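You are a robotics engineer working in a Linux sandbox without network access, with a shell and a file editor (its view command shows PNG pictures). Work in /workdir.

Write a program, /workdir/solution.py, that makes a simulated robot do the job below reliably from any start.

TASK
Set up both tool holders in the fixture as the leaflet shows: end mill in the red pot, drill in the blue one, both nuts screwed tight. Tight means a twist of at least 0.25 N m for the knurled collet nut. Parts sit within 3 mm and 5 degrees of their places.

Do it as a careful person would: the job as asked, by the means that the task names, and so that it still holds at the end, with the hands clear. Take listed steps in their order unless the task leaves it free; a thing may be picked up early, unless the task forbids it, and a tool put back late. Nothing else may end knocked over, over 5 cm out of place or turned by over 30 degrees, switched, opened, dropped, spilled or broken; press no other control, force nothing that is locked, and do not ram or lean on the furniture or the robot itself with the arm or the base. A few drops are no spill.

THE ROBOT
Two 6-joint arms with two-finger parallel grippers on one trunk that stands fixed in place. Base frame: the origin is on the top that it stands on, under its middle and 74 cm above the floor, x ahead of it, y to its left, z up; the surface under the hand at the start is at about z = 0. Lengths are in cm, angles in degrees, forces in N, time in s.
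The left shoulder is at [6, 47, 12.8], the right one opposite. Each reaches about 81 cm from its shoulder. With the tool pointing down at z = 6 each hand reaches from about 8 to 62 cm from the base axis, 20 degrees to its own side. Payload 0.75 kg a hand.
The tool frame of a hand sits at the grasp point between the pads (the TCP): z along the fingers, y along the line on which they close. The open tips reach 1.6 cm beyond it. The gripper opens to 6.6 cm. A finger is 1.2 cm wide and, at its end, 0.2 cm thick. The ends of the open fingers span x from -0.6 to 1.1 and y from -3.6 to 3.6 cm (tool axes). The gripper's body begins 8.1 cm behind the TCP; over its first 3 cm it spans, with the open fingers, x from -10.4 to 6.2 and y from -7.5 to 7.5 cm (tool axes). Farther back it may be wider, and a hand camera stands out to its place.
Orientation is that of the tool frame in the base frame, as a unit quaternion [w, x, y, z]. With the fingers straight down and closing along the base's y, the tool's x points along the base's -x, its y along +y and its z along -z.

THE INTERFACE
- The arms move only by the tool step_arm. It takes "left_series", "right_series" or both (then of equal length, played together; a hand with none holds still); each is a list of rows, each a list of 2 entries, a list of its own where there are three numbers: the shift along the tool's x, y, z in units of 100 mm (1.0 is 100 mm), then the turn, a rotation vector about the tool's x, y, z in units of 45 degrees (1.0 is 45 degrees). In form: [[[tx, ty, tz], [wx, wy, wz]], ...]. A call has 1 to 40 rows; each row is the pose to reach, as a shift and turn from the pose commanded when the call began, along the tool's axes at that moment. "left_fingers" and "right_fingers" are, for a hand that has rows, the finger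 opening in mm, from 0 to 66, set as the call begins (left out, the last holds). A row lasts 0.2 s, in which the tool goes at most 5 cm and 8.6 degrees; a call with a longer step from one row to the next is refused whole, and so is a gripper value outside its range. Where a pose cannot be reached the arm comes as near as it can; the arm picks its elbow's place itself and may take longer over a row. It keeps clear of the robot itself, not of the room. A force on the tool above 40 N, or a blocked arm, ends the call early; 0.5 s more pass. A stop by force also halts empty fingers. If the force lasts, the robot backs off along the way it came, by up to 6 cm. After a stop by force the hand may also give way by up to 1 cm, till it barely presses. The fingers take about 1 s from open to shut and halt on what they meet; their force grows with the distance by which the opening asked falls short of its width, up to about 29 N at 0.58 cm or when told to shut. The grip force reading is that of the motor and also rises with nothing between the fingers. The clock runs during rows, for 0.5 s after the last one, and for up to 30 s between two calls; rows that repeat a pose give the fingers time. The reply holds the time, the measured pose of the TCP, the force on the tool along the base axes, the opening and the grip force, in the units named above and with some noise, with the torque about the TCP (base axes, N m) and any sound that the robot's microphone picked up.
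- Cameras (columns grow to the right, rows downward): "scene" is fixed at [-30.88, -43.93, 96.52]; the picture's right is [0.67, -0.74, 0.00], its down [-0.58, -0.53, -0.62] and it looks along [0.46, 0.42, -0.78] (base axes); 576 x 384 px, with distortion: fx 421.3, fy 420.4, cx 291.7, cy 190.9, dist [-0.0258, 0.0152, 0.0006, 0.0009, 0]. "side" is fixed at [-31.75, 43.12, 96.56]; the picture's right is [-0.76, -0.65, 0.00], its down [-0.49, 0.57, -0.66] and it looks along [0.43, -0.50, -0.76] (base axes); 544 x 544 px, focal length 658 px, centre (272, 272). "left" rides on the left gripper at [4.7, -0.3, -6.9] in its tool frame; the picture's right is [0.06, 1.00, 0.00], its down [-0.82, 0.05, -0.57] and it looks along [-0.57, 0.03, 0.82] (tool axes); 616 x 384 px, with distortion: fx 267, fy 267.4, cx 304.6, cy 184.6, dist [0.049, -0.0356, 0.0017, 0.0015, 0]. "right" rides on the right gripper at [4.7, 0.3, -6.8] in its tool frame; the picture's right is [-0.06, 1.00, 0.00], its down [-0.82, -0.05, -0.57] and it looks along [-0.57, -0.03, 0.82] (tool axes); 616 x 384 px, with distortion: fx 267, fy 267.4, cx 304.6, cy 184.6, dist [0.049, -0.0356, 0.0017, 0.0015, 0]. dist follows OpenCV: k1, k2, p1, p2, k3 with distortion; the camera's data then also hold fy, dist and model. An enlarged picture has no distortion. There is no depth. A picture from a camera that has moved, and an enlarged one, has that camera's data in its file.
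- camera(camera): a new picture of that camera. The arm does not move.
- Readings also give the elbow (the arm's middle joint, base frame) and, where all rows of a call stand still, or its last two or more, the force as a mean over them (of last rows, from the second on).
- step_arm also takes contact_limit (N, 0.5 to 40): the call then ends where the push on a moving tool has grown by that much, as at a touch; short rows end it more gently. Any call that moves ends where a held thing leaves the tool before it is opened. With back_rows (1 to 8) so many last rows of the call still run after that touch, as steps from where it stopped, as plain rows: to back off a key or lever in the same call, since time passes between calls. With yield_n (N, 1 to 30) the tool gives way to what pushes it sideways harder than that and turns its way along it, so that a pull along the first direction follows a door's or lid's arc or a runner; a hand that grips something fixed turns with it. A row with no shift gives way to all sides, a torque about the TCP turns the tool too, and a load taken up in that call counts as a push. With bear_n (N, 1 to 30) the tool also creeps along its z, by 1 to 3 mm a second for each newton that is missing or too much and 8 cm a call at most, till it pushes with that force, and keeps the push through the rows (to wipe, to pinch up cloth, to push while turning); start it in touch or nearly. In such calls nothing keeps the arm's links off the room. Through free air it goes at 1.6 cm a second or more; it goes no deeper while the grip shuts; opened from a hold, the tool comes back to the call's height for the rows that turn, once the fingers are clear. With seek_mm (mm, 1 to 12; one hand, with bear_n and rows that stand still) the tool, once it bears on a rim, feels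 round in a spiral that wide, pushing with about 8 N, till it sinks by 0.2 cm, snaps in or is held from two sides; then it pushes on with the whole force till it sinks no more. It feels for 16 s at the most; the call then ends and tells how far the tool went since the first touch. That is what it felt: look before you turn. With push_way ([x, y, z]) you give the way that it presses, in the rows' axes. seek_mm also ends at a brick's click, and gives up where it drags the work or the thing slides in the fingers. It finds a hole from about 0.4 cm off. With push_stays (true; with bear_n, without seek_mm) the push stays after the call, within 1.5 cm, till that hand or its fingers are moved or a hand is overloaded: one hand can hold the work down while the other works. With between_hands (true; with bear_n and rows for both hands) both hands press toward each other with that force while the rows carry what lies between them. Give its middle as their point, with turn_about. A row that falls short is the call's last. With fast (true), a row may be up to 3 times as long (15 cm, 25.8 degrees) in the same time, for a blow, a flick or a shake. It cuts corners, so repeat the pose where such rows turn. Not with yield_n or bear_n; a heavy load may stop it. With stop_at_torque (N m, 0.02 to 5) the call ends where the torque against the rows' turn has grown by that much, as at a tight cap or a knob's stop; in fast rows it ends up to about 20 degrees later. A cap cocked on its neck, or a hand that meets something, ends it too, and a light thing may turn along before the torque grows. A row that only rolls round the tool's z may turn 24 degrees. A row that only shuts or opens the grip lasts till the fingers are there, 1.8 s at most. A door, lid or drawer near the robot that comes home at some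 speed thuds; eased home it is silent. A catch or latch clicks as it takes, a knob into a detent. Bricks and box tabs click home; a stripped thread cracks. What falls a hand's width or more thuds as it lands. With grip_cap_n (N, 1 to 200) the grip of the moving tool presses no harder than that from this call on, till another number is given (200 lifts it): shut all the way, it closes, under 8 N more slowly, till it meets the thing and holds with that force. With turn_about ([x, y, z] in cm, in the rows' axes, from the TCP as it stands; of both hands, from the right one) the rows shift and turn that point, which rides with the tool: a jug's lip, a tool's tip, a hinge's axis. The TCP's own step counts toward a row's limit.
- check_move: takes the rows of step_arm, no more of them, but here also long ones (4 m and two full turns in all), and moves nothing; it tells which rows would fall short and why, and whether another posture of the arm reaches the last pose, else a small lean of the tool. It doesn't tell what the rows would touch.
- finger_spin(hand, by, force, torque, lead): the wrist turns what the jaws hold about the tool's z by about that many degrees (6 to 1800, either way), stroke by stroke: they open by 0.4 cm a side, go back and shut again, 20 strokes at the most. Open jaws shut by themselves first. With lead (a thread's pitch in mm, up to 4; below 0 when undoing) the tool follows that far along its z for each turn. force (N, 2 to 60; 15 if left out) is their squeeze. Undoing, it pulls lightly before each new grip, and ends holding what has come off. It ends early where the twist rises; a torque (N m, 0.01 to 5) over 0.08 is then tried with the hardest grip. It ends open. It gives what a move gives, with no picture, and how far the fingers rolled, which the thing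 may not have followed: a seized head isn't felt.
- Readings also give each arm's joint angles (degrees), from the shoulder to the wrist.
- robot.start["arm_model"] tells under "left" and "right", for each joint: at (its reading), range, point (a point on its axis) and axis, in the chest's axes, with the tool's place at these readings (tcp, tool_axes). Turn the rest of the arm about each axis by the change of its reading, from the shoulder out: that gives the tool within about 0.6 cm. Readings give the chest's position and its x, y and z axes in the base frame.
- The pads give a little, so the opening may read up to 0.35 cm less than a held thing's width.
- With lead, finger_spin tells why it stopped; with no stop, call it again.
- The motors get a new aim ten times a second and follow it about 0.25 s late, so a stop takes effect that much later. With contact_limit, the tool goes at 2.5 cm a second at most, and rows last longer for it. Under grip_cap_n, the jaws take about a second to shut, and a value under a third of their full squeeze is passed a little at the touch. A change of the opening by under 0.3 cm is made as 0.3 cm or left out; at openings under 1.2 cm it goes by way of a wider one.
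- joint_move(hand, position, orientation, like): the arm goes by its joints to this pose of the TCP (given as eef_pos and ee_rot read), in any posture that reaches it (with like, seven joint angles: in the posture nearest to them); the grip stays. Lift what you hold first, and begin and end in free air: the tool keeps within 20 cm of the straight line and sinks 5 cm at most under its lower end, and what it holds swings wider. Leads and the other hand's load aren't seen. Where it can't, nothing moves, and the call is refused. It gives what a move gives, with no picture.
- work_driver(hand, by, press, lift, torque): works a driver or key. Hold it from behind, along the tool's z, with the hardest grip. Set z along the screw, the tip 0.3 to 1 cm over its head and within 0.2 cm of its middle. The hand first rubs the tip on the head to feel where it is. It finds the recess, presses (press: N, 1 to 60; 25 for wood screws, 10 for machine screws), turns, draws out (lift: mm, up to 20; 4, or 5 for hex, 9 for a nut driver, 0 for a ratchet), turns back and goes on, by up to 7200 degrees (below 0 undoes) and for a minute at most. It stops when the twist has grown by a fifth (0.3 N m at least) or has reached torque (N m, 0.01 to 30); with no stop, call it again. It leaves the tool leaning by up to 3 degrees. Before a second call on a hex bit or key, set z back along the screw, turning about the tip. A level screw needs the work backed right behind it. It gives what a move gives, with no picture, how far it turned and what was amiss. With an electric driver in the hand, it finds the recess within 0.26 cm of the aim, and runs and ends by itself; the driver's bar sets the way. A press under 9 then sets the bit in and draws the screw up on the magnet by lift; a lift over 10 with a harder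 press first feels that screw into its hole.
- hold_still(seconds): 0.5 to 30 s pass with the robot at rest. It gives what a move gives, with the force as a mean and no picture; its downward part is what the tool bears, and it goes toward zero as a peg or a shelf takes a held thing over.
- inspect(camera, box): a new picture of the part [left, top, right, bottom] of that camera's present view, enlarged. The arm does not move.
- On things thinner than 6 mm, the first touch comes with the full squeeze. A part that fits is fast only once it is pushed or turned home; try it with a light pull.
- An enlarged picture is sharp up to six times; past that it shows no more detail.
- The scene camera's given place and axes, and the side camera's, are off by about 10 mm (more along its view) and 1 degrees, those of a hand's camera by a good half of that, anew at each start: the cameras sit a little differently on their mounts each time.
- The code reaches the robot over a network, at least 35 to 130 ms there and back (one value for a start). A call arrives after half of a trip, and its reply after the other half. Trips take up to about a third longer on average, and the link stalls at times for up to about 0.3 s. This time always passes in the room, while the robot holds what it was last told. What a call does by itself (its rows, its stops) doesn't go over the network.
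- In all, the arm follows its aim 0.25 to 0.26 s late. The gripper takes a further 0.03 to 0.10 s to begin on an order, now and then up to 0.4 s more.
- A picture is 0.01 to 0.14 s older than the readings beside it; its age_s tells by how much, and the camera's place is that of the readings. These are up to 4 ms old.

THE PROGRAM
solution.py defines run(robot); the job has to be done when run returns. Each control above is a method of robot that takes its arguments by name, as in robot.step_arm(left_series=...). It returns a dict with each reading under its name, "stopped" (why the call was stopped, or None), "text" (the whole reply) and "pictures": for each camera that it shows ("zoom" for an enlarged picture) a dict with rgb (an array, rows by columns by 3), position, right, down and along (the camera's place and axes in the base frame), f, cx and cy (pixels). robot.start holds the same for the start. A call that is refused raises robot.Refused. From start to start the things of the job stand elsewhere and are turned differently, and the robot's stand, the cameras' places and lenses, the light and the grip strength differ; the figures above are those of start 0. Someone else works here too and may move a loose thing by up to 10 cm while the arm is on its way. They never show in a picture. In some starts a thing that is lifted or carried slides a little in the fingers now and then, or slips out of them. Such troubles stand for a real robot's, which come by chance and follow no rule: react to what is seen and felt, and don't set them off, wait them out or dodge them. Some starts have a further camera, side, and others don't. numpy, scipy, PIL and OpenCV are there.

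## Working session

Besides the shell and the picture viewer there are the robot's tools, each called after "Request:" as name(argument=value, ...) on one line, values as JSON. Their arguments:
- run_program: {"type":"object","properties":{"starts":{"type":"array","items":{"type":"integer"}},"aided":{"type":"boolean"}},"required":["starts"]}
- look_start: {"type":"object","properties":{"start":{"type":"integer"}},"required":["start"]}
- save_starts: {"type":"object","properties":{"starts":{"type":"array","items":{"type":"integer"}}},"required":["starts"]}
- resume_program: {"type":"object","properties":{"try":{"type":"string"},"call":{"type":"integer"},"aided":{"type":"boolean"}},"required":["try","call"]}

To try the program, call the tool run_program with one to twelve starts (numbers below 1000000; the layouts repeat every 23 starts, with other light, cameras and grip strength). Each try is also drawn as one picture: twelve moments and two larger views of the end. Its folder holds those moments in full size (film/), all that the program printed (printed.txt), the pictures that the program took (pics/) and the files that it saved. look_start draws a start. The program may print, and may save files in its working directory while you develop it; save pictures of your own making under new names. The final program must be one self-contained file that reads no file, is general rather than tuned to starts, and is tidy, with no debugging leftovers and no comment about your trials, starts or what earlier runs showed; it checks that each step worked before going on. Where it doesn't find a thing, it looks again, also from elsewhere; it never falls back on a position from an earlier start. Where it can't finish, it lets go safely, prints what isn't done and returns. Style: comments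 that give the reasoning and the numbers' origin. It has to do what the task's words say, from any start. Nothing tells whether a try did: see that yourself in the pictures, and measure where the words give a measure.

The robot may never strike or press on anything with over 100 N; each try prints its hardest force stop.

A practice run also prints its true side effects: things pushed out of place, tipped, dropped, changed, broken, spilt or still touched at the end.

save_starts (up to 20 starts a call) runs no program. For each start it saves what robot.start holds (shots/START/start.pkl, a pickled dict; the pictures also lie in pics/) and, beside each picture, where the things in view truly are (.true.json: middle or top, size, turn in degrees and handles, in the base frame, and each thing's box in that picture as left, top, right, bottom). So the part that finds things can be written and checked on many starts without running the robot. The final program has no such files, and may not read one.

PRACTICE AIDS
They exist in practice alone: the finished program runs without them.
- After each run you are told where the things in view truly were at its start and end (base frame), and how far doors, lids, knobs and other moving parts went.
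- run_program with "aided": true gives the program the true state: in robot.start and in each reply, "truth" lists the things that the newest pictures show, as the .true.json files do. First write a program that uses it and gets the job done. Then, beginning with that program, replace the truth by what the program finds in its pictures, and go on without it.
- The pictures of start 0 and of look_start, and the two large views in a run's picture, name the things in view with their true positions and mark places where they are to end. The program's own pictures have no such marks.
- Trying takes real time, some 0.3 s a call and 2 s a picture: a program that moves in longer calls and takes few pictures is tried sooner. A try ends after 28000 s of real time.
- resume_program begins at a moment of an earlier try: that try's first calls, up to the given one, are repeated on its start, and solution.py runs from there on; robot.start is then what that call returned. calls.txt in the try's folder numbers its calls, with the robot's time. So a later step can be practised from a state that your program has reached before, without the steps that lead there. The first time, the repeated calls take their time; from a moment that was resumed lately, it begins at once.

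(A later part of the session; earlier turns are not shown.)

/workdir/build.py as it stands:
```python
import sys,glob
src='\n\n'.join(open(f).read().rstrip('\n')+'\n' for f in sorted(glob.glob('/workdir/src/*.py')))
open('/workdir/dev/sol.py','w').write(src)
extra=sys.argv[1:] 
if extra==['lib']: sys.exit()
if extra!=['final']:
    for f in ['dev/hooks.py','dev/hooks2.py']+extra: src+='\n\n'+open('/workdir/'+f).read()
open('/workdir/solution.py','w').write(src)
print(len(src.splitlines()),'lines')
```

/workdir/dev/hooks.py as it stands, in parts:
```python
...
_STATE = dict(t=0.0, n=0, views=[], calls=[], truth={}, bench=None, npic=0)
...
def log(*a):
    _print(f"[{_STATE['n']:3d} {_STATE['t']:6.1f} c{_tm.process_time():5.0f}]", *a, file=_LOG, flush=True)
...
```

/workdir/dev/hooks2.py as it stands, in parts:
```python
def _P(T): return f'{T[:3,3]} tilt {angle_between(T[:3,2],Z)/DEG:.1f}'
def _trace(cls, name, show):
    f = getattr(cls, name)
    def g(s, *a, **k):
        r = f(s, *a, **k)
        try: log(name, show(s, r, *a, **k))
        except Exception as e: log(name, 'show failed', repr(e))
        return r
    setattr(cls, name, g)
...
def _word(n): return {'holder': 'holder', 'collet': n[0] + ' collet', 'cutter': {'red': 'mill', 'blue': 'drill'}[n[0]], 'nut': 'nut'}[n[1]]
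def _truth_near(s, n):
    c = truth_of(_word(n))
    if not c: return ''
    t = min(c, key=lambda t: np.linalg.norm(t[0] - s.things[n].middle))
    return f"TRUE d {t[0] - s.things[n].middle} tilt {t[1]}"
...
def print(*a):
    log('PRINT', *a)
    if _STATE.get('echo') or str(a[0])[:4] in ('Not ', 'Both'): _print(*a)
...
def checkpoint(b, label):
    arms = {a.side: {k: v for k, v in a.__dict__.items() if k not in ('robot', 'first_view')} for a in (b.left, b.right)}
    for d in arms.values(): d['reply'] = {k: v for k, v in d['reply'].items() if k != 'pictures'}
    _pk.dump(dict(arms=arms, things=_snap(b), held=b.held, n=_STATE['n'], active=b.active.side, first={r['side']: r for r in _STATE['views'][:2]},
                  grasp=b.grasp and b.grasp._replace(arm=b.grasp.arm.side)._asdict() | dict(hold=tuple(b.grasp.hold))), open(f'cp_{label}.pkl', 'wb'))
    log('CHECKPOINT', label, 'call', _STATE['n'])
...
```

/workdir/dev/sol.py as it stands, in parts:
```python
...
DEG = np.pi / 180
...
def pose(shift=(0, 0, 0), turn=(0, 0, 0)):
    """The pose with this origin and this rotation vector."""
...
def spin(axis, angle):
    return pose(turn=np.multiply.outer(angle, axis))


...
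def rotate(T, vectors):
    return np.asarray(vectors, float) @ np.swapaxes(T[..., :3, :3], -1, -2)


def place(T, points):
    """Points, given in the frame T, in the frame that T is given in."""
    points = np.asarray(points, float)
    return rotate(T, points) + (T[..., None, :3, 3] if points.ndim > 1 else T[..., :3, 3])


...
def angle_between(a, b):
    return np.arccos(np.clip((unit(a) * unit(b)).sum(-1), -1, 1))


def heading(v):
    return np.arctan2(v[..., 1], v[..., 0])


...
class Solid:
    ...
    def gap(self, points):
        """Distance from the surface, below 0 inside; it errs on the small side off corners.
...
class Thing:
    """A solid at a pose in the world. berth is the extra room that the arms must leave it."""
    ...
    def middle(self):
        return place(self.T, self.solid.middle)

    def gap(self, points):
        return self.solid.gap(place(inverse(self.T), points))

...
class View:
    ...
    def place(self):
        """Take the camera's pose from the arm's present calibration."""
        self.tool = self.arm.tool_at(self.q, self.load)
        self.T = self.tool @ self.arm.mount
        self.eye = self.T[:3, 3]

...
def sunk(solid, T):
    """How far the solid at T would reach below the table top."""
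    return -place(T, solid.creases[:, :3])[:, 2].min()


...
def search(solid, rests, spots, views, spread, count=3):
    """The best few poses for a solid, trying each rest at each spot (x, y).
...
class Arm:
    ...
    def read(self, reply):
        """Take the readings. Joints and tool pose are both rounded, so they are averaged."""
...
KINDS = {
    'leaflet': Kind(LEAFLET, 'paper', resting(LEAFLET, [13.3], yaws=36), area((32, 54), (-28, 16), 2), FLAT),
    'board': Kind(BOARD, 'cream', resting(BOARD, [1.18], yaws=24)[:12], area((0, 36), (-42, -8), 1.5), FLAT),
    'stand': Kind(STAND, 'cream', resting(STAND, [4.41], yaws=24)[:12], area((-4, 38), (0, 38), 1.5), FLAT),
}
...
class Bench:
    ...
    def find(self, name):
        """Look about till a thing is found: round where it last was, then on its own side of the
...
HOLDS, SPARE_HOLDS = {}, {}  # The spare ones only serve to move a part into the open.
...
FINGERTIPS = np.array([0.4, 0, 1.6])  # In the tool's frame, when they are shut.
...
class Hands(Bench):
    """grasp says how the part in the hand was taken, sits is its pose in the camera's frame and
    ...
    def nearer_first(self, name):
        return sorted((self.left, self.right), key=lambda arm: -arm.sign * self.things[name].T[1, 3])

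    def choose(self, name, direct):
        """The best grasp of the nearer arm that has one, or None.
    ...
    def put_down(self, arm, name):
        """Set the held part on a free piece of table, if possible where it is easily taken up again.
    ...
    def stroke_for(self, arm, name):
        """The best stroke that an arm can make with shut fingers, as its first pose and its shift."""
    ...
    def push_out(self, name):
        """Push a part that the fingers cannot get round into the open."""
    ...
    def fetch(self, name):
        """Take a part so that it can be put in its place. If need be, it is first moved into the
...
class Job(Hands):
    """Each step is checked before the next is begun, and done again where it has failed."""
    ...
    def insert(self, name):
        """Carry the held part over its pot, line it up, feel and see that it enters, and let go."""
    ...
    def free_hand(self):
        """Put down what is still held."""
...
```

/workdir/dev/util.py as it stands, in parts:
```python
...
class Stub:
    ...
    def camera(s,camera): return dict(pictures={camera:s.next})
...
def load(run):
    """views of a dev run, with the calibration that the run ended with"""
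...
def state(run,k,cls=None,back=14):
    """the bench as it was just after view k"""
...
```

```bash
cd /workdir/dev; cat t80.py; cat util.py; cat x_put3.py; cat x_dev.py; ls ../runs | tail -30
```

```text
# Monte Carlo: fallen parts near obstacles; is there a stroke, and does it help?
from t60 import *
rng=np.random.default_rng(int(sys.argv[1])); N=int(sys.argv[2]); res=[]; stuck=[]
for part,run in [a.split(':') for a in sys.argv[3:]]:
    b,R=load(run); txt=open(f'/workdir/runs/{run}/log.txt').read(); n=int(re.search(r'CHECKPOINT \w+_%s call (\d+)'%part,txt).group(1))
    h,R=state(run,max(i for i,r in enumerate(R['views']) if r['n']<=n),Job); name=('blue',part); solid=KINDS[name].solid; home=h.things[name].middle
    h.done=[k for k in h.things if k in HOLDS and list(SEATS).index(k[1])<list(SEATS).index(part)]; O=h.known(name); keep=dict(h.things)
    for i in range(N):
        while True:
            u=rng.random(); p=home*(1-u)+u*h.over_pot(name,0)[:3,3]+rng.normal(size=3)*6
            tilt=rng.choice({'collet':[82,82,82,180,0],'nut':[0,180,90],'cutter':[90],'holder':[90,76]}[part])*DEG
            T=spin(Z,rng.uniform(0,7))@spin(Y,tilt)@spin(Z,rng.uniform(0,3)); T[:3,3]=p-place(T,solid.middle); T[2,3]+=sunk(solid,T)
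            fl=[f for f in (0,1.5,2.08) if min(t.gap(place(pose(f*Z)@T,solid.skin)).min() for t in O)>-0.01]
            if not fl: continue
            T=pose(fl[0]*Z)@T; m=place(T,solid.middle)
            if fl[0] and min(h.things[k].gap(np.array([[m[0],m[1],1.0]]))[0] for k in ('fixture','board'))>0: continue
            if min(t.gap(place(pose(0.3*Z*bool(fl[0]))@T,solid.skin)).min() for t in O)>0.35 or fl[0] and rng.random()<0.7: continue
            break
        h.things=dict(keep); h.things[name]=Thing(solid,T)
        if h.choose(name,False): res.append(part+' ok'); continue
        stuck.append((run,n,part,T)); t=time.time()
        hs=list(h.hindrances(name))[1:]; t=time.time()
        S=[(a,x) for a in h.nearer_first(name) for x in h.stroke_for(a,name)]; t=time.time()-t
        after=None
        if S:
            h.things[name]=Thing(solid,pose(S[0][1][1])@T); after=bool(h.choose(name,False))
        res.append(part+(' neigh' if hs else '')+(' stroke %s'%after if S else ' NONE'))
        print(res[-1],run,'fix',place(inverse(h.things['fixture'].T),m),'world',m,round(tilt/DEG),'axis',T[:3,2],[(a.side,place(x[0],FINGERTIPS)-m,x[1]) for a,x in S[:1]],'%.1fs'%t,flush=True)
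        pickle.dump(stuck,open(f'stuck{sys.argv[1]}.pkl','wb'))
print({r:res.count(r) for r in sorted(set(res))})
import sys,time,pickle,glob,json,os; sys.path[:0]=['/workdir/dev','/workdir']
import sol; from sol import *
from mont import mont
np.set_printoptions(precision=2,suppress=True,linewidth=190)
def pic(path):
    j=json.load(open(path[:-4]+'.json')); j['rgb']=cv2.imread(path)[...,::-1]; return j
def draw(v,items,scale=1.5,others=None,text=''):
    im=cv2.resize((255*(v.rgb[...,::-1]/255.)**0.7).astype(np.uint8),None,fx=scale,fy=scale,interpolation=cv2.INTER_CUBIC)
    for k,(solid,T) in enumerate(items):
        rows=solid.outline(place(inverse(T),v.eye)); W=place(T,rows[:,:3]); L=place(inverse(v.T),W); ok=v.shows(L)
        for s2,T2 in items:
            if T2 is not T: ok[ok]=~Thing(s2,T2).hides(v.eye,W[ok])
        for u in (v.project(L[ok])+.5)*scale-.5: cv2.circle(im,tuple((u*16).round().astype(int).tolist()),12,[(0,255,255),(255,0,255),(255,255,0),(0,128,255)][k%4],-1,cv2.LINE_AA,4)
    cv2.putText(im,text,(4,16),0,.55,(255,255,255),1,cv2.LINE_AA)
    return im
class Stub:
    def __init__(s,start): s.start=start
    def camera(s,camera): return dict(pictures={camera:s.next})
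def start_of(run):
    return pickle.load(open('/workdir/shots/%d/start.pkl'%int(run.split('start')[1]),'rb'))
def load(run):
    """views of a dev run, with the calibration that the run ended with"""
    R=pickle.load(open(f'/workdir/runs/{run}/rec.pkl','rb')); V=[]; b=None
    for r in R['views']:
        p=dict(r['meta']); p['rgb']=cv2.imdecode(r['png'],1); r['pic']=p
    st=dict([c[2] for c in R['calls'] if 'left_joint angles' in c[2]][0]); st['pictures']={r['side']:r['pic'] for r in R['views'][:2]}
    b=Bench(Stub(st))
    for a in (b.left,b.right):
        A=R['arms'][a.side]; a.terms,a.seat,a.mount,a.table_colour,a.sightings=A['terms'],A['seat'],A['mount'],A['table'],A['sightings']
    return b,R
def view(b,r,then=False):
    a=getattr(b,r['side']); a.q,a.opening,a.load=r['q'],r['opening'],r['load']
    if then and 'terms' in r: a.terms,a.mount,a.seat=r['terms'],r['mount'],r['seat']
    v=View(r['pic'],a); v.rec=r; return v
def state(run,k,cls=None,back=14):
    """the bench as it was just after view k"""
    b,R=load(run); h=(cls or Hands)(b.left.robot); h.left,h.right=b.left,b.right
    for r in R['views'][2:k+1]:
        a=getattr(h,r['side'])
        if 'terms' in r: a.terms,a.mount,a.seat=r['terms'],r['mount'],r['seat']
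        a.q,a.opening,a.load=r['q'],r['opening'],r['load']
    r=R['views'][k]
    h.things={n:Thing(FIXTURE if n=='fixture' else KINDS[n].solid,T) for n,T in r['things'].items()}
    h.views=[view(h,x) for x in R['views'][max(2,k+1-back):k+1]]
    for a in (h.left,h.right): a.first_view.place()
    return h,R
def show(run,ks,names=None,scale=1.0,cols=2,crop=None,nxt=0):
    """views ks of a run, with the things as known just after (nxt=1: as known at the next look)"""
    b,R=load(run); ims=[]
    for k in ks:
        r=R['views'][k]; v=view(b,r,True); Ts=r.get('after',r['things'])
        items=[(FIXTURE if n=='fixture' else KINDS[n].solid,T) for n,T in Ts.items() if names is None and not isinstance(n,str) or names and (n in names or n[1] in names)]
        im=draw(v,items,scale,text=f'{run} {k}')
        if crop: im=im[int(crop[1]*scale):int(crop[3]*scale),int(crop[0]*scale):int(crop[2]*scale)]
        ims.append(im)
    ims+=[ims[0]*0]*(-len(ims)%cols)
    return np.vstack([np.hstack(ims[i:i+cols]) for i in range(0,len(ims),cols)])
_STATE.update(limit=1200, roll_truth=False, cap=200)
_f3 = Arm.fingers
def _fing(s, opening, force=200):
    r = _f3(s, opening, _STATE['cap'] if opening == 0 else force)
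    if opening == 0: log('PRINT SHUT cap', _STATE['cap'], 'w', s.opening, 'z', s.tool[:3, 3], 'lev', round(s.tool[2, 1] / DEG, 1), 'F', s.reply[s.side + '_ft_force'])
    return r
Arm.fingers = _fing
def _assemble(s):
    n = ('blue', 'cutter')
    for k in range(9):
        try:
            _STATE['cap'] = 12 if k % 2 else 200
            if k: s.find(n)
            s.fetch(n)
            s.put_down(s.grasp.arm, n)
        except Stuck as e:
            print(e); s.free_hand()
Job.assemble = _assemble
_STATE.update(limit=1700, roll_truth=False)
034_start60
034_start61
034_start64
034_start65
035_start52
035_start53
035_start56
035_start58
035_start62
035_start64
036_start78
036_start79
036_start80
036_start81
036_start85
036_start88
037_start101
037_start102
037_start104
037_start111
038_start101
038_start104
038_start105
038_start106
039_start115
039_start116
039_start117
039_start20
039_start21
039_start22
```

```bash
cd /workdir; ls runs | grep -E "start(1|24|47|70|93|116)$"; ls runs/039_start116 | head -20; cat runs/039_start116/printed.txt; cat dev/t78.py; cat dev/t60.py | head -20
```

```text
012_start1
013_start1
014_start1
015_start1
025_start1
028_start1
034_start47
039_start116
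calls.txt
film
film.png
pics
printed.txt
solution.py
the right arm was stopped (stopped in row 7 (right hand): the held thing left the tool; the commanded pose is now the measured one)
the collet for the blue pot slipped out of the fingers
the fingers cannot get at the collet for the blue pot
the fingers cannot get at the collet for the blue pot
the fingers cannot get at the collet for the blue pot
the fingers cannot get at the collet for the blue pot
the fingers cannot get at the collet for the blue pot
the fingers cannot get at the collet for the blue pot
the nut for the red pot cannot be lined up
the nut for the red pot holds 0.58 N m by the reading
the fingers cannot get at the collet for the blue pot
the fingers cannot get at the collet for the blue pot
the fingers cannot get at the collet for the blue pot
the fingers cannot get at the collet for the blue pot
the fingers cannot get at the collet for the blue pot
the fingers cannot get at the collet for the blue pot
the fingers cannot get at the collet for the blue pot
Not done: collet for the blue pot, drill, nut for the blue pot
from util import *
st=pickle.load(open('/workdir/shots/21/start.pkl','rb'))
P='/workdir/runs/039_start21/pics/'
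rb=Stub(st); j=Job(rb); a=j.right
print(a.find_mount(a.first_view))
fs=sorted(f for f in os.listdir(P) if f.endswith('right.png') and not f.startswith('000'))
def look(f):
    rb.next=pic(P+f); a.opening=6.6; v=j.look(a); print(f,v.anchored,end='; '); return v
for f in fs[:4]: look(f)
F=j.things['fixture'].T; print(F[:3,3],heading(F[:3,0])/DEG)
j.things['red','holder']=Thing(HOLDER,j.over_pot(('red',),2.7))
V1=[look(f) for f in ('066_right.png','068_right.png')]
j.things['red','holder']=Thing(HOLDER,j.over_pot(('red',),1.8))
V2=[look(f) for f in ('088_right.png','090_right.png')]
n=('blue','holder'); j.things[n]=Thing(HOLDER,j.over_pot(n,2.7))
V3=[look(f) for f in ('136_right.png','138_right.png')]
print()
j.look_down_on=lambda name: V3
for k in range(10):
    j.things[n]=Thing(HOLDER,j.over_pot(n,2.7)); t=time.time(); r=j.inspect(n); T=inverse(j.over_pot(n,0))@j.things[n].T
    f=Fit(HOLDER,j.things[n].T,V3,j.known(n),np.diag([0.15, 0.15, 0.1, 0.03, 0.03, 0.06]),(2,))
    print(r,T[:3,3],'tilt %.1f yaw %.0f'%(angle_between(T[:3,2],Z)/DEG,wrap(heading(T[:3,0]),np.pi)/DEG),f.support,f.count,'%.1fs'%(time.time()-t))
# replay of every accepted spot: tumble against the truth
from util import *
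import re
def word(n): return {'holder':'holder','collet':n[0]+' collet','cutter':{'red':'mill','blue':'drill'}[n[0]],'nut':'nut'}[n[1]]
def events(run):
    L=open(f'/workdir/runs/{run}/log.txt').read().split('\n'); views=[]; started=False
    for l in L:
        m=re.search(r'\] look (\d+)',l)
        if m: views=views[-13:]+[int(m.group(1))]
        if re.search(r'\] (confirm|put_down)|slipped out',l): views=[]; started=True
        m=re.search(r"\] find \('(\w+)', '(\w+)'\) \[([^\]]*)\] \[([^\]]*)\] tilt ([\d.]+)",l)
        if m and views: yield (m.group(1),m.group(2)),list(views),np.array(m.group(3).split(),float),np.array(m.group(4).split(),float),started
def setup(run,name,ks,cache={}):
    if run not in cache: cache.clear(); cache[run]=load(run)
    b,R=cache[run]; h=Job(b.left.robot); h.left,h.right=b.left,b.right
    for r in R['views'][2:ks[-1]+1]:
        a=getattr(h,r['side'])
        if 'terms' in r: a.terms,a.mount,a.seat=r['terms'],r['mount'],r['seat']
    r=R['views'][ks[-1]]; nx=R['views'][min(ks[-1]+1,len(R['views'])-1)]
    h.things={n:Thing(FIXTURE if n=='fixture' else KINDS[n].solid,T) for n,T in r['things'].items() if n!=name}
```

```bash
cd /workdir; python3 build.py lib; cd dev; cat > t81.py <<'E'
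from t60 import *
run='034_start47'; part='collet'
txt=open(f'/workdir/runs/{run}/log.txt').read(); n=int(re.search(r'CHECKPOINT \w+_%s call (\d+)'%part,txt).group(1))
b,R=load(run)
h,R=state(run,max(i for i,r in enumerate(R['views']) if r['n']<=n),Job); name=('blue',part); solid=KINDS[name].solid
for k,t in h.things.items(): print(k,t.middle,round(heading(t.T[:3,0])/DEG))
h.done=[k for k in h.things if k in HOLDS and k[1]=='holder']; keep=dict(h.things)
B=h.things['board']; print(B.solid.low,B.solid.high)
for yaw in (0,180):
  for dy in (0,-0.3,-0.6):
    T=B.T@spin(Z,0); ax=rotate(B.T,X if abs(B.T[0,0])>.7 else Y)
    T=spin(Z,heading(ax)+yaw*DEG)@spin(Y,82*DEG); T[:3,3]=np.array([10.9,-31.9+dy,0])-place(T,solid.middle); T[2,3]+=sunk(solid,T)
    h.things=dict(keep); h.things[name]=Thing(solid,T)
    g=B.gap(place(T,solid.skin)).min()
    c=h.choose(name,False); t=time.time()
    S=[(a,x) for a in h.nearer_first(name) for x in h.stroke_for(a,name)]; after=None
    if S:
        h.things[name]=Thing(solid,pose(S[0][1][1])@T); after=bool(h.choose(name,False))
    print(yaw,dy,'gap %.2f'%g,bool(c),[(a.side,place(x[0],FINGERTIPS)-place(T,solid.middle),x[1]) for a,x in S[:1]],after,'%.1f'%(time.time()-t))
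E
python3 t81.py; grep -i -E "true|board|collet" ../runs/039_start116/printed.txt | head -3
```

```text
fixture [13.26 -3.93  5.12] -90
leaflet [46.15 -4.06 13.33] -87
stand [16.92 14.4   4.38] 87
board [ 17.75 -22.88   1.16] 92
('red', 'collet') [ 25.33 -30.69   1.7 ] 0
('blue', 'collet') [  8.83 -31.18   1.7 ] 0
('red', 'cutter') [ 24.5  -19.15   4.95] 0
('blue', 'cutter') [ 24.59 -26.19   4.9 ] 0
('red', 'nut') [ 18.03 -19.41   3.28] 0
('blue', 'nut') [ 18.23 -26.38   3.28] 0
('blue', 'holder') [13.25 -8.46  8.27] -89
('red', 'holder') [13.24  0.57  8.27] -90
[-6.76 -9.51  0.3 ] [6.76 9.51 2.05]
0 0 gap 0.77 True [('right', array([-2.45,  0.86,  0.5 ]), array([ 6.45, -2.5 ,  0.  ]))] True 2.2
0 -0.3 gap 1.07 True [('right', array([-2.39,  1.16,  0.59]), array([ 4.26, -2.03,  0.  ]))] True 1.7
0 -0.6 gap 1.37 True [('right', array([-2.65,  1.23,  0.18]), array([ 3.69, -1.9 ,  0.  ]))] True 2.7
180 0 gap 0.77 True [('right', array([ 2.75,  0.8 , -0.23]), array([-3.22, -0.79,  0.  ]))] True 1.6
180 -0.3 gap 1.07 True [('right', array([-2.62,  1.16,  0.43]), array([ 6.34, -2.82,  0.  ]))] True 2.1
180 -0.6 gap 1.37 True [('right', array([-2.56,  1.27,  0.4 ]), array([ 2.76, -1.6 ,  0.  ]))] True 1.7
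the collet for the blue pot slipped out of the fingers
the fingers cannot get at the collet for the blue pot
the fingers cannot get at the collet for the blue pot
```

View /workdir/runs/039_start116/film.png

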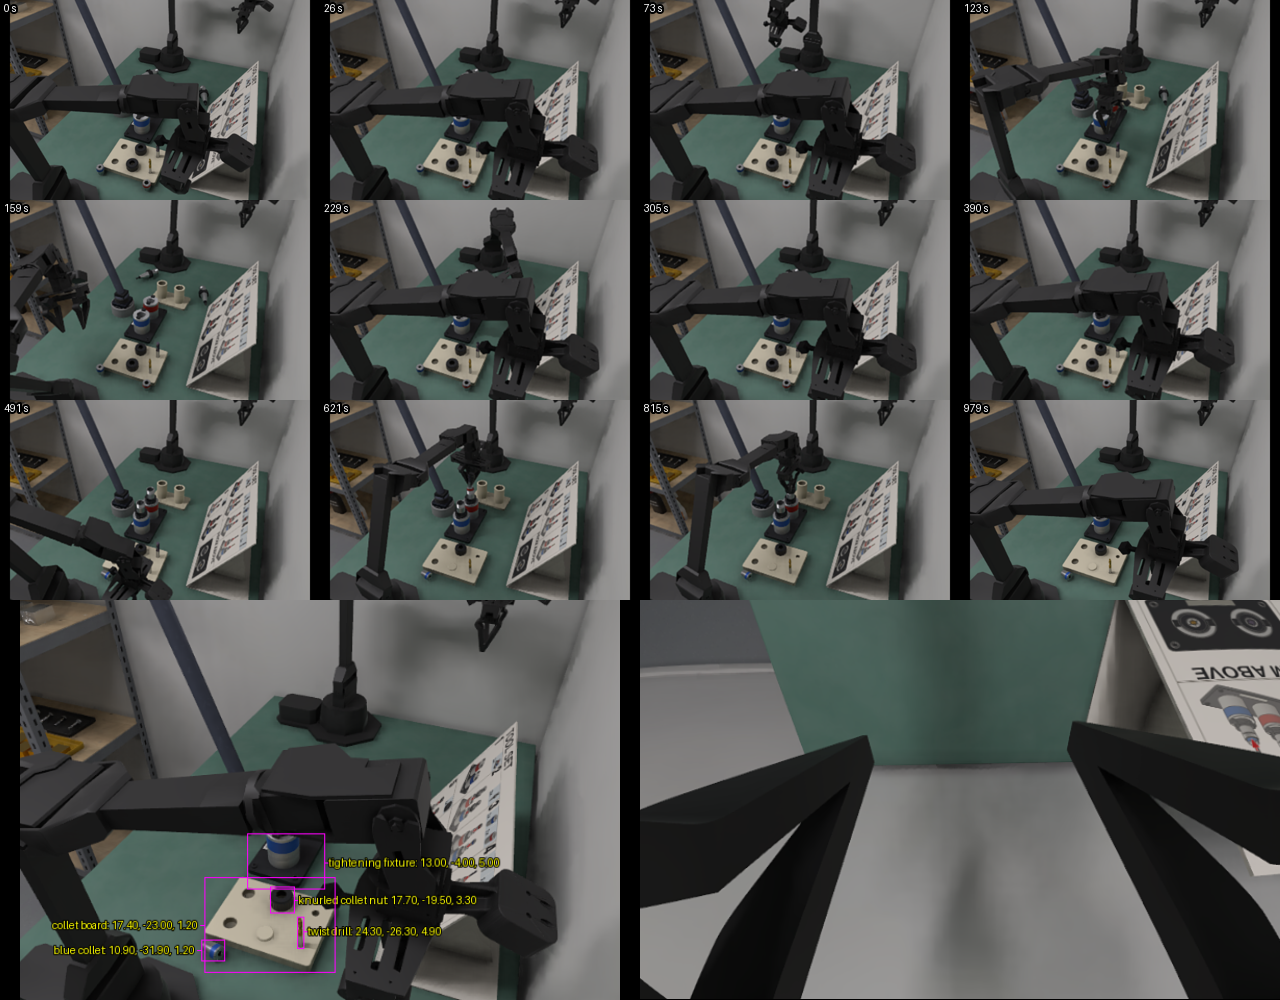

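```bash
cd /workdir/dev; sed -i 's/dict(hold=tuple(b.grasp.hold))/dict(hold=tuple(b.grasp.hold or BY_NOSE))/' hooks2.py; cat > x_push.py <<'E'
_STATE.update(limit=1300, roll_truth=False)
_strokes = Hands.strokes
def _toward(s, name, count=3000):
    part, board = s.things[name], s.things['board']
    m = part.middle * (1, 1, 0) + Z
    ds = rotate(spin(Z, np.arange(0, 360, 3) * DEG), X)
    way = ds[board.gap(m + 0.5 * ds).argmin()]
    skin = place(part.T, part.solid.skin)
    g = board.gap(skin).min()
    back = ((part.middle - skin) @ way).max() + 0.8
    start = part.middle - back * way; start[2] = max(0.35, part.middle[2] * 0.7)
    log('TOWARD', way, g, back)
    return np.tile(start, (count, 1)), np.tile(way * (g + 0.8 + 0.25), (count, 1)), np.zeros(count)
def _truths(s, n):
    s.left.robot.camera(camera='scene')
    log('PRINT TRUTH', n, [(t['name'], t['centre'], t['tilt'], t['yaw']) for t in _STATE['last_truth'] or () if _word(n) in t['name'] or 'board' in t['name']])
_trace(Hands, 'stroke_for', lambda s, r, a, n: f"{a.side} {[(place(t, FINGERTIPS) - s.things[n].middle, sh, round(angle_between(t[:3,2], -Z)/DEG)) for t, sh in r]}")
_push = Hands.push_out
def _push_out(s, n):
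    log('PRINT PUSH from', s.things[n].middle, 'gap', round(s.things['board'].gap(place(s.things[n].T, s.things[n].solid.skin)).min(), 2))
    _push(s, n)
    log('PRINT PUSH to', s.things[n].middle, _P(s.things[n].T), 'gap', round(s.things['board'].gap(place(s.things[n].T, s.things[n].solid.skin)).min(), 2), _truth_near(s, n))
Hands.push_out = _push_out
def _assemble(s):
    global TABLE_TOP
    whole = TABLE_TOP
    k = int(abs(s.things['fixture'].T[0, 3] * 1000)) % 3
    parts = [('blue', 'collet'), ('blue', 'cutter'), ('blue', 'nut')]
    for n in parts[k:] + parts[:k] + [('red', 'holder')]:
        try:
            if n[1] != 'holder':
                s.fetch(n)
                g = s.things['board'].gap(np.insert(whole, 2, 1, axis=1))
                TABLE_TOP = whole[(g > 3) & (g < 7)]
                try: s.put_down(s.grasp.arm, n)
                finally: TABLE_TOP = whole
                s.find(n)
                Hands.strokes = _toward
                try: s.push_out(n)
                except Stuck as e: print(e); s.free_hand()
                finally: Hands.strokes = _strokes
                log('PRINT GRASPABLE', n, bool(s.choose(n, False)))
            s.push_out(n)
            if n[1] != 'holder':
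                s.fetch(n)
                s.put_down(s.grasp.arm, n)
                s.find(n)
        except Stuck as e:
            print(e); s.free_hand()
Job.assemble = _assemble
E
cd ..; python3 build.py dev/x_push.py
```

```text
2681 lines
```

Request:
run_program(starts=[47,52,56,58], aided=true)

```text
start 47: the program ran to its end; ended at 579 s after 229 calls; force stops 0; side effects: none; picture: runs/041_start47/film.png
truly, at the start (base frame, cm): tightening fixture middle [13.0, -4.0, 5.0], turned -90.0 degrees; tool holder middle [-0.9, 27.4, 2.1], turned 58.0 degrees; red collet middle [25.0, -30.9, 1.7], turned -116.0 degrees; end mill middle [24.1, -19.3, 4.9], turned -89.0 degrees; tool holder middle [31.0, 20.7, 2.1], turned -66.0 degrees; blue collet middle [8.4, -31.3, 1.7], turned 103.0 degrees; twist drill middle [24.3, -26.3, 4.9], turned -89.0 degrees; knurled collet nut middle [17.7, -19.5, 3.3], turned -89.0 degrees; knurled collet nut middle [17.9, -26.5, 3.3], turned -89.0 degrees; collet board middle [17.4, -23.0, 1.2], turned -89.0 degrees; tool set leaflet middle [45.0, -4.5, 13.3], turned -87.0 degrees; taper stand middle [16.8, 14.2, 4.3], turned -94.0 degrees
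truly, at the end (base frame, cm): tightening fixture middle [13.0, -4.0, 5.0], turned -90.0 degrees; tool holder middle [-0.9, 27.4, 2.1], turned 58.0 degrees; red collet middle [25.0, -31.0, 1.7], turned -116.0 degrees; end mill middle [24.1, -19.5, 4.9], turned -89.0 degrees; tool holder middle [31.5, 23.8, 2.1], turned -71.0 degrees; blue collet middle [-0.4, -26.0, 1.7], turned 143.0 degrees; twist drill middle [37.0, -37.7, 0.4], turned -91.0 degrees; knurled collet nut middle [17.7, -19.6, 3.3], turned -89.0 degrees; knurled collet nut middle [26.7, -5.1, 1.2], turned -107.0 degrees; collet board middle [17.3, -23.1, 1.2], turned -89.0 degrees
Not done: holder for the red pot, collet for the red pot, end mill, nut for the red pot, holder for the blue pot, collet for the blue pot, drill, nut for the blue pot

start 52: the program ran to its end; ended at 534 s after 213 calls; force stops 0; side effects: none; picture: runs/041_start52/film.png
truly, at the start (base frame, cm): tightening fixture middle [15.5, -6.8, 5.0], turned -90.0 degrees; tool holder middle [10.1, 13.9, 3.1], turned -69.0 degrees; red collet middle [12.8, -22.6, 2.5], turned -86.0 degrees; end mill middle [25.7, -21.7, 4.9], turned -86.0 degrees; tool holder middle [29.2, 13.2, 2.3], turned 1.0 degrees; blue collet middle [13.2, -29.5, 2.5], turned -86.0 degrees; twist drill middle [26.2, -28.7, 4.9], turned -86.0 degrees; knurled collet nut middle [19.4, -22.1, 3.3], turned -86.0 degrees; knurled collet nut middle [19.8, -29.1, 3.3], turned -86.0 degrees; collet board middle [19.2, -25.6, 1.2], turned -86.0 degrees; tool set leaflet middle [42.7, -8.5, 13.3], turned -88.0 degrees
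truly, at the end (base frame, cm): tightening fixture middle [15.5, -6.8, 5.0], turned -90.0 degrees; tool holder middle [10.1, 13.9, 3.1], turned -69.0 degrees; red collet middle [12.8, -22.6, 2.5], turned -86.0 degrees; end mill middle [25.7, -21.7, 4.9], turned -86.0 degrees; tool holder middle [29.2, 13.2, 2.3], turned 1.0 degrees; blue collet middle [0.9, -20.9, 1.7], turned -135.0 degrees; twist drill middle [34.2, -40.1, 0.4], turned 69.0 degrees; knurled collet nut middle [21.5, -38.6, 1.2], turned -129.0 degrees; knurled collet nut middle [19.8, -29.1, 3.3], turned -86.0 degrees; collet board middle [19.2, -25.6, 1.2], turned -86.0 degrees; tool set leaflet middle [42.7, -8.5, 13.3], turned -88.0 degrees
Not done: holder for the red pot, collet for the red pot, end mill, nut for the red pot, holder for the blue pot, collet for the blue pot, drill, nut for the blue pot

start 56: the program ran to its end; ended at 770 s after 230 calls; force stops 0; side effects: none; picture: runs/041_start56/film.png
truly, at the start (base frame, cm): tightening fixture middle [18.3, -3.6, 5.0], turned 14.0 degrees; tool holder middle [16.6, 11.3, 3.1], turned -144.0 degrees; red collet middle [11.2, -18.1, 2.5], turned -111.0 degrees; end mill middle [23.3, -22.8, 4.9], turned -111.0 degrees; tool holder middle [24.9, 9.9, 2.5], turned 139.0 degrees; blue collet middle [8.7, -24.6, 2.5], turned -111.0 degrees; twist drill middle [20.8, -29.3, 4.9], turned -111.0 degrees; knurled collet nut middle [17.4, -20.5, 3.3], turned -111.0 degrees; knurled collet nut middle [14.8, -27.0, 3.3], turned -111.0 degrees; taper stand middle [17.0, 15.5, 4.3], turned -90.0 degrees; collet board middle [15.7, -23.6, 1.2], turned -111.0 degrees
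truly, at the end (base frame, cm): tightening fixture middle [18.3, -3.6, 5.0], turned 14.0 degrees; tool holder middle [16.6, 11.3, 3.1], turned -144.0 degrees; red collet middle [11.2, -18.2, 2.5], turned -112.0 degrees; end mill middle [23.3, -22.9, 4.9], turned -112.0 degrees; tool holder middle [24.9, 9.9, 2.5], turned 139.0 degrees; blue collet middle [-3.2, -28.9, 1.7], turned -56.0 degrees; twist drill middle [39.4, -34.6, 0.4], turned 161.0 degrees; knurled collet nut middle [26.2, -14.0, 1.2], turned -143.0 degrees; knurled collet nut middle [14.8, -27.1, 3.3], turned -112.0 degrees; collet board middle [15.7, -23.7, 1.2], turned -112.0 degrees
Not done: holder for the red pot, collet for the red pot, end mill, nut for the red pot, holder for the blue pot, collet for the blue pot, drill, nut for the blue pot

start 58: the program ran to its end; ended at 487 s after 182 calls; force stops 0; side effects: none; picture: runs/041_start58/film.png
truly, at the start (base frame, cm): tightening fixture middle [13.0, -4.0, 5.0], turned -90.0 degrees; tool holder middle [8.6, 12.8, 3.4], turned 161.0 degrees; red collet middle [10.5, -22.1, 2.5], turned -108.0 degrees; end mill middle [22.9, -26.2, 4.9], turned -108.0 degrees; tool holder middle [18.6, 8.4, 2.1], turned 159.0 degrees; blue collet middle [8.3, -28.8, 2.5], turned -108.0 degrees; twist drill middle [20.7, -32.9, 4.9], turned -108.0 degrees; knurled collet nut middle [16.8, -24.2, 3.3], turned -108.0 degrees; knurled collet nut middle [14.6, -30.9, 3.3], turned -108.0 degrees; tool set leaflet middle [40.1, -16.2, 13.3], turned -88.0 degrees; collet board middle [15.3, -27.4, 1.2], turned -108.0 degrees
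truly, at the end (base frame, cm): tightening fixture middle [13.0, -4.0, 5.0], turned -90.0 degrees; tool holder middle [8.6, 12.8, 3.4], turned 161.0 degrees; red collet middle [10.5, -22.1, 2.5], turned -108.0 degrees; end mill middle [22.9, -26.2, 4.9], turned -108.0 degrees; tool holder middle [23.0, 9.2, 2.1], turned 158.0 degrees; blue collet middle [0.0, -19.6, 1.7], turned -60.0 degrees; twist drill middle [-2.6, -29.0, 0.4], turned 145.0 degrees; knurled collet nut middle [16.8, -24.2, 3.3], turned -108.0 degrees; knurled collet nut middle [14.7, -30.7, 3.3], turned -110.0 degrees; tool set leaflet middle [40.1, -16.2, 13.3], turned -88.0 degrees; collet board middle [15.3, -27.4, 1.2], turned -108.0 degrees
Not done: holder for the red pot, collet for the red pot, end mill, nut for the red pot, holder for the blue pot, collet for the blue pot, drill, nut for the blue pot
```

```bash
cd /workdir; for s in 47 52 56 58; do echo == $s; grep -E "PRINT|stroke_for|!!|Trace|Error" runs/041_start$s/log.txt | cut -c1-210; done
```

```text
== 47
[ 49  169.4 c   91] PRINT PUSH from [ 31.77 -31.64   0.4 ] gap 2.54
[ 49  169.4 c   95] stroke_for right [(array([ 3.68, -2.12, -0.05]), array([-3.11,  1.79,  0.  ]), 20)]
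[ 62  201.1 c  103] PRINT PUSH to [ 33.44 -40.06   0.4 ] [ 37.46 -39.26   0.4 ] tilt 90.0 gap 11.29 TRUE d [-0.54 -0.24  0.  ] tilt 90
[ 62  201.1 c  103] PRINT GRASPABLE ('blue', 'cutter') True
[ 62  201.1 c  103] PRINT PUSH from [ 33.44 -40.06   0.4 ] gap 11.29
[ 62  201.1 c  110] stroke_for right [(array([ 4.86,  1.53, -0.02]), array([-2.98, -0.82,  0.  ]), 18)]
[ 73  230.4 c  114] PRINT PUSH to [ 31.14 -40.35   0.4 ] [ 35.19 -39.71   0.4 ] tilt 90.0 gap 11.06 TRUE d [-0.44 -0.45  0.  ] tilt 90
[113  308.9 c  128] PRINT PUSH from [28.68 -8.81  1.2 ] gap 5.13
[113  308.9 c  129] stroke_for right [(array([ 0.59,  2.8 , -0.36]), array([-1.28, -6.04,  0.  ]), 34)]
[124  334.6 c  133] PRINT PUSH to [ 27.76 -14.06   1.2 ] [ 27.76 -14.06   0.  ] tilt 0.0 gap -0.13 TRUE d [-0.36 -0.24  0.  ] tilt 0
[124  334.6 c  133] PRINT GRASPABLE ('blue', 'nut') True
[124  334.6 c  133] PRINT PUSH from [ 27.76 -14.06   1.2 ] gap -0.13
[124  334.6 c  134] stroke_for right [(array([ 1.72, -2.64, -0.34]), array([-2.79,  4.29,  0.  ]), 16)]
[137  366.6 c  141] PRINT PUSH to [ 24.6  -10.29   1.2 ] [ 24.6  -10.29   0.  ] tilt 0.0 gap 3.54 TRUE d [-0.3  -0.21  0.  ] tilt 0
[171  438.4 c  156] PRINT PUSH from [  1.82 -26.69   1.7 ] gap 5.33
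[171  438.4 c  159] stroke_for right [(array([-2.06, -0.11, -0.51]), array([6.37, 0.33, 0.  ]), 44)]
[184  469.6 c  165] PRINT PUSH to [  7.12 -26.73   1.7 ] [  7.12 -26.73   0.  ] tilt 0.0 gap 0.09 TRUE d [-0.52 -0.07  0.  ] tilt 0
[184  469.6 c  166] PRINT GRASPABLE ('blue', 'collet') True
[184  469.6 c  166] PRINT PUSH from [  7.12 -26.73   1.7 ] gap 0.09
[184  469.6 c  167] stroke_for right [(array([-0.  ,  2.1 , -0.97]), array([ 0.  , -6.08,  0.  ]), 42)]
[195  496.8 c  172] PRINT PUSH to [  7.14 -31.93   1.7 ] [  7.14 -31.93   0.  ] tilt 0.0 gap 1.21 TRUE d [-0.44 -0.07  0.  ] tilt 0
[216  540.4 c  181] PRINT PUSH from [31.36 20.71  1.83] gap 31.14
[216  540.4 c  182] stroke_for left [(array([-0.93, -3.39, -0.22]), array([-0.27,  5.62,  0.  ]), 7)]
[228  573.5 c  186] PRINT PUSH to [31.77 23.83  2.03] [33.96 17.76  1.95] tilt 89.3 gap 34.27 TRUE d [-0.27 -0.03  0.07] tilt 90
[229  578.9 c  186] PRINT Not done: holder for the red pot, collet for the red pot, end mill, nut for the red pot, holder for the blue pot, collet for the blue pot, drill, nut for the blue pot
== 52
[ 46  159.6 c   77] PRINT PUSH from [  3.46 -17.48   1.7 ] gap 5.55
[ 46  159.6 c   79] stroke_for right [(array([-1.96,  0.64, -0.51]), array([ 6.28, -2.04,  0.  ]), 41)]
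[ 59  194.2 c   87] PRINT PUSH to [  8.77 -19.13   1.7 ] [  8.77 -19.13   0.  ] tilt 0.0 gap 0.14 TRUE d [-0.57  0.13  0.  ] tilt 0
[ 59  194.2 c   88] PRINT GRASPABLE ('blue', 'collet') True
[ 59  194.2 c   88] PRINT PUSH from [  8.77 -19.13   1.7 ] gap 0.14
[ 59  194.2 c   90] stroke_for right [(array([1.6 , 1.58, 0.25]), array([-4.44, -4.39,  0.  ]), 8)]
[ 70  223.2 c   94] PRINT PUSH to [  4.33 -21.95   1.7 ] [  4.33 -21.95   0.  ] tilt 0.0 gap 4.46 TRUE d [-0.63  0.25  0.  ] tilt 0
[103  292.4 c  109] PRINT PUSH from [ 30.2  -37.34   0.4 ] gap 4.81
[103  292.4 c  112] stroke_for right [(array([ 0.18, -1.75, -0.05]), array([-0.61,  5.83,  0.  ]), 24)]
[114  324.0 c  116] PRINT PUSH to [ 29.54 -33.04   0.4 ] [ 33.64 -33.04   0.4 ] tilt 90.0 gap 0.62 TRUE d [-0.64  0.04  0.  ] tilt 90
[114  324.0 c  117] PRINT GRASPABLE ('blue', 'cutter') True
[114  324.0 c  117] PRINT PUSH from [ 29.54 -33.04   0.4 ] gap 0.62
[114  324.0 c  119] stroke_for right [(array([ 2.75,  1.2 , -0.11]), array([ 0.2 , -3.81,  0.  ]), 11)]
[126  349.8 c  123] PRINT PUSH to [ 29.19 -35.24   0.4 ] [ 33.09 -36.48   0.4 ] tilt 90.0 gap 1.58 TRUE d [-0.69 -0.06  0.  ] tilt 90
[168  432.1 c  137] PRINT PUSH from [ 24.64 -38.57   1.2 ] gap 4.4
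[168  432.1 c  139] stroke_for right [(array([ 0.3 , -2.84, -0.36]), array([-0.57,  5.42,  0.  ]), 30)]
[180  459.9 c  144] PRINT PUSH to [ 24.12 -34.09   1.2 ] [ 24.12 -34.09   0.  ] tilt 0.0 gap -0.12 TRUE d [-0.82 -0.11  0.  ] tilt 0
[180  459.9 c  144] PRINT GRASPABLE ('blue', 'nut') True
[180  459.9 c  144] PRINT PUSH from [ 24.12 -34.09   1.2 ] gap -0.12
[180  459.9 c  145] stroke_for right [(array([2.68, 1.36, 0.37]), array([-6.22, -3.16,  0.  ]), 21)]
[193  488.9 c  152] PRINT PUSH to [ 19.47 -37.95   1.2 ] [ 19.47 -37.95   0.  ] tilt 0.0 gap 3.37 TRUE d [-0.87  0.05  0.  ] tilt 0
[212  527.3 c  158] PRINT PUSH from [10.36 13.75  2.93] gap 27.71
[212  527.3 c  159] stroke_for left []
[212  527.3 c  160] stroke_for right []
[212  527.3 c  160] PRINT the fingers cannot get at the holder for the red pot
[213  534.4 c  160] PRINT Not done: holder for the red pot, collet for the red pot, end mill, nut for the red pot, holder for the blue pot, collet for the blue pot, drill, nut for the blue pot
== 56
[ 39  130.4 c   55] PRINT PUSH from [ 29.5  -31.92   0.4 ] gap 5.96
[ 39  130.4 c   58] stroke_for right [(array([ 1.24, -0.48, -0.05]), array([-6.54,  2.51,  0.  ]), 41)]
[110  488.9 c  278] PRINT PUSH to [ 39.32 -34.31   0.4 ] [ 40.8  -30.49   0.4 ] tilt 90.0 gap 16.13 TRUE d [ 0.08 -0.29  0.  ] tilt 90
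[110  488.9 c  279] PRINT GRASPABLE ('blue', 'cutter') True
[110  488.9 c  279] PRINT PUSH from [ 39.32 -34.31   0.4 ] gap 16.13
[110  488.9 c  284] stroke_for right [(array([-1.8 , -4.71, -0.12]), array([1.12, 2.91, 0.  ]), 15)]
[112  507.1 c  284] PRINT the drill is no longer where it was
[131  544.5 c  291] PRINT PUSH from [ 29.12 -14.74   1.2 ] gap 4.2
[131  544.5 c  292] stroke_for right [(array([ 1.02,  2.67, -0.36]), array([-1.88, -4.9 ,  0.  ]), 8)]
[144  574.5 c  299] PRINT PUSH to [ 27.44 -18.69   1.2 ] [ 27.44 -18.69   0.  ] tilt 0.0 gap -0.08 TRUE d [ 0.16 -0.21  0.  ] tilt 0
[144  574.5 c  299] PRINT GRASPABLE ('blue', 'nut') True
[144  574.5 c  299] PRINT PUSH from [ 27.44 -18.69   1.2 ] gap -0.08
[144  574.5 c  300] stroke_for right [(array([ 1.08, -2.8 , -0.24]), array([-1.97,  5.12,  0.  ]), 8)]
[155  604.4 c  304] PRINT PUSH to [ 25.89 -13.74   1.2 ] [ 25.89 -13.74   0.  ] tilt 0.0 gap 3.97 TRUE d [ 0.11 -0.26  0.  ] tilt 0
[160  619.8 c  305] !! step_arm stopped in row 7 (right hand): the held thing left the tool; the commanded pose is now the measured one []
[160  619.8 c  305] PRINT the right arm was stopped (stopped in row 7 (right hand): the held thing left the tool; the commanded pose is now the measured one)
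[185  664.5 c  315] PRINT PUSH from [ -1.41 -22.57   1.7 ] gap 5.42
[185  664.5 c  317] stroke_for right [(array([-1.93,  0.74, -0.51]), array([ 6.04, -2.32,  0.  ]), 36)]
[199  696.1 c  324] PRINT PUSH to [  3.85 -24.02   1.7 ] [  3.85 -24.02   0.  ] tilt 0.0 gap 0.05 TRUE d [ 0.05 -0.18  0.  ] tilt 0
[199  696.1 c  325] PRINT GRASPABLE ('blue', 'collet') True
[199  696.1 c  325] PRINT PUSH from [  3.85 -24.02   1.7 ] gap 0.05
[199  696.1 c  327] stroke_for right [(array([ 0.85,  1.76, -0.01]), array([-3.16, -6.54,  0.  ]), 21)]
[212  727.9 c  333] PRINT PUSH to [  1.85 -30.13   1.7 ] [  1.85 -30.13   0.  ] tilt 0.0 gap 3.22 TRUE d [ 0.15 -0.17  0.  ] tilt 0
[229  762.3 c  339] PRINT PUSH from [16.35 11.35  3.02] gap 20.32
[229  762.3 c  340] stroke_for left []
[229  762.3 c  341] stroke_for right []
[229  762.3 c  341] PRINT the fingers cannot get at the holder for the red pot
[230  770.2 c  341] PRINT Not done: holder for the red pot, collet for the red pot, end mill, nut for the red pot, holder for the blue pot, collet for the blue pot, drill, nut for the blue pot
== 58
[ 46  169.6 c   78] PRINT PUSH from [  1.5  -20.65   1.7 ] gap 4.49
[ 46  169.6 c   81] stroke_for right [(array([-1.96,  0.64, -0.51]), array([ 5.27, -1.71,  0.  ]), 48)]
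[ 57  206.4 c   86] PRINT PUSH to [  5.4  -22.39   1.7 ] [  5.4  -22.39   0.  ] tilt 0.0 gap 0.29 TRUE d [ 0.   -0.21  0.  ] tilt 0
[ 57  206.4 c   87] PRINT GRASPABLE ('blue', 'collet') True
[ 57  206.4 c   87] PRINT PUSH from [  5.4  -22.39   1.7 ] gap 0.29
[ 57  206.4 c   89] stroke_for right [(array([ 1.82, -1.99,  0.87]), array([-2.87,  3.13,  0.  ]), 8)]
[ 70  235.9 c   95] PRINT PUSH to [  3.26 -19.96   1.7 ] [  3.26 -19.96   0.  ] tilt 0.0 gap 3.03 TRUE d [-0.06 -0.24  0.  ] tilt 0
[108  314.2 c  110] PRINT PUSH from [ -0.85 -26.13   0.4 ] gap 5.38
[108  314.2 c  113] stroke_for right [(array([-1.65,  0.54, -0.05]), array([ 6.12, -1.99,  0.  ]), 34)]
[121  345.1 c  120] PRINT PUSH to [  4.06 -28.47   0.4 ] [  2.07 -32.05   0.4 ] tilt 90.0 gap -0.11 TRUE d [-0.26 -0.13  0.  ] tilt 90
[121  345.1 c  122] PRINT GRASPABLE ('blue', 'cutter') True
[121  345.1 c  122] PRINT PUSH from [  4.06 -28.47   0.4 ] gap -0.11
[121  345.1 c  124] stroke_for right [(array([-0.9 , -4.43,  0.06]), array([-0.76,  5.16,  0.  ]), 34)]
[134  378.5 c  130] PRINT PUSH to [  3.16 -24.15   0.4 ] [  1.03 -27.65   0.4 ] tilt 90.0 gap 1.8 TRUE d [ 0.04 -0.25  0.  ] tilt 90
[164  441.8 c  140] !! step_arm stopped in row 5 (right hand): the held thing left the tool; the commanded pose is now the measured one []
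[164  441.8 c  140] PRINT the right arm was stopped (stopped in row 5 (right hand): the held thing left the tool; the commanded pose is now the measured one)
[169  448.2 c  140] PRINT PUSH from [18.45  8.75  2.09] gap 26.03
[169  448.2 c  142] stroke_for left [(array([-2.14, -0.96,  0.45]), array([5.54, 1.  , 0.  ]), 12)]
[181  478.6 c  146] PRINT PUSH to [22.71  9.56  1.83] [16.74 12.02  1.85] tilt 90.1 gap 27.96 TRUE d [ 0.29 -0.36  0.27] tilt 90
[182  487.3 c  146] PRINT Not done: holder for the red pot, collet for the red pot, end mill, nut for the red pot, holder for the blue pot, collet for the blue pot, drill, nut for the blue pot
```

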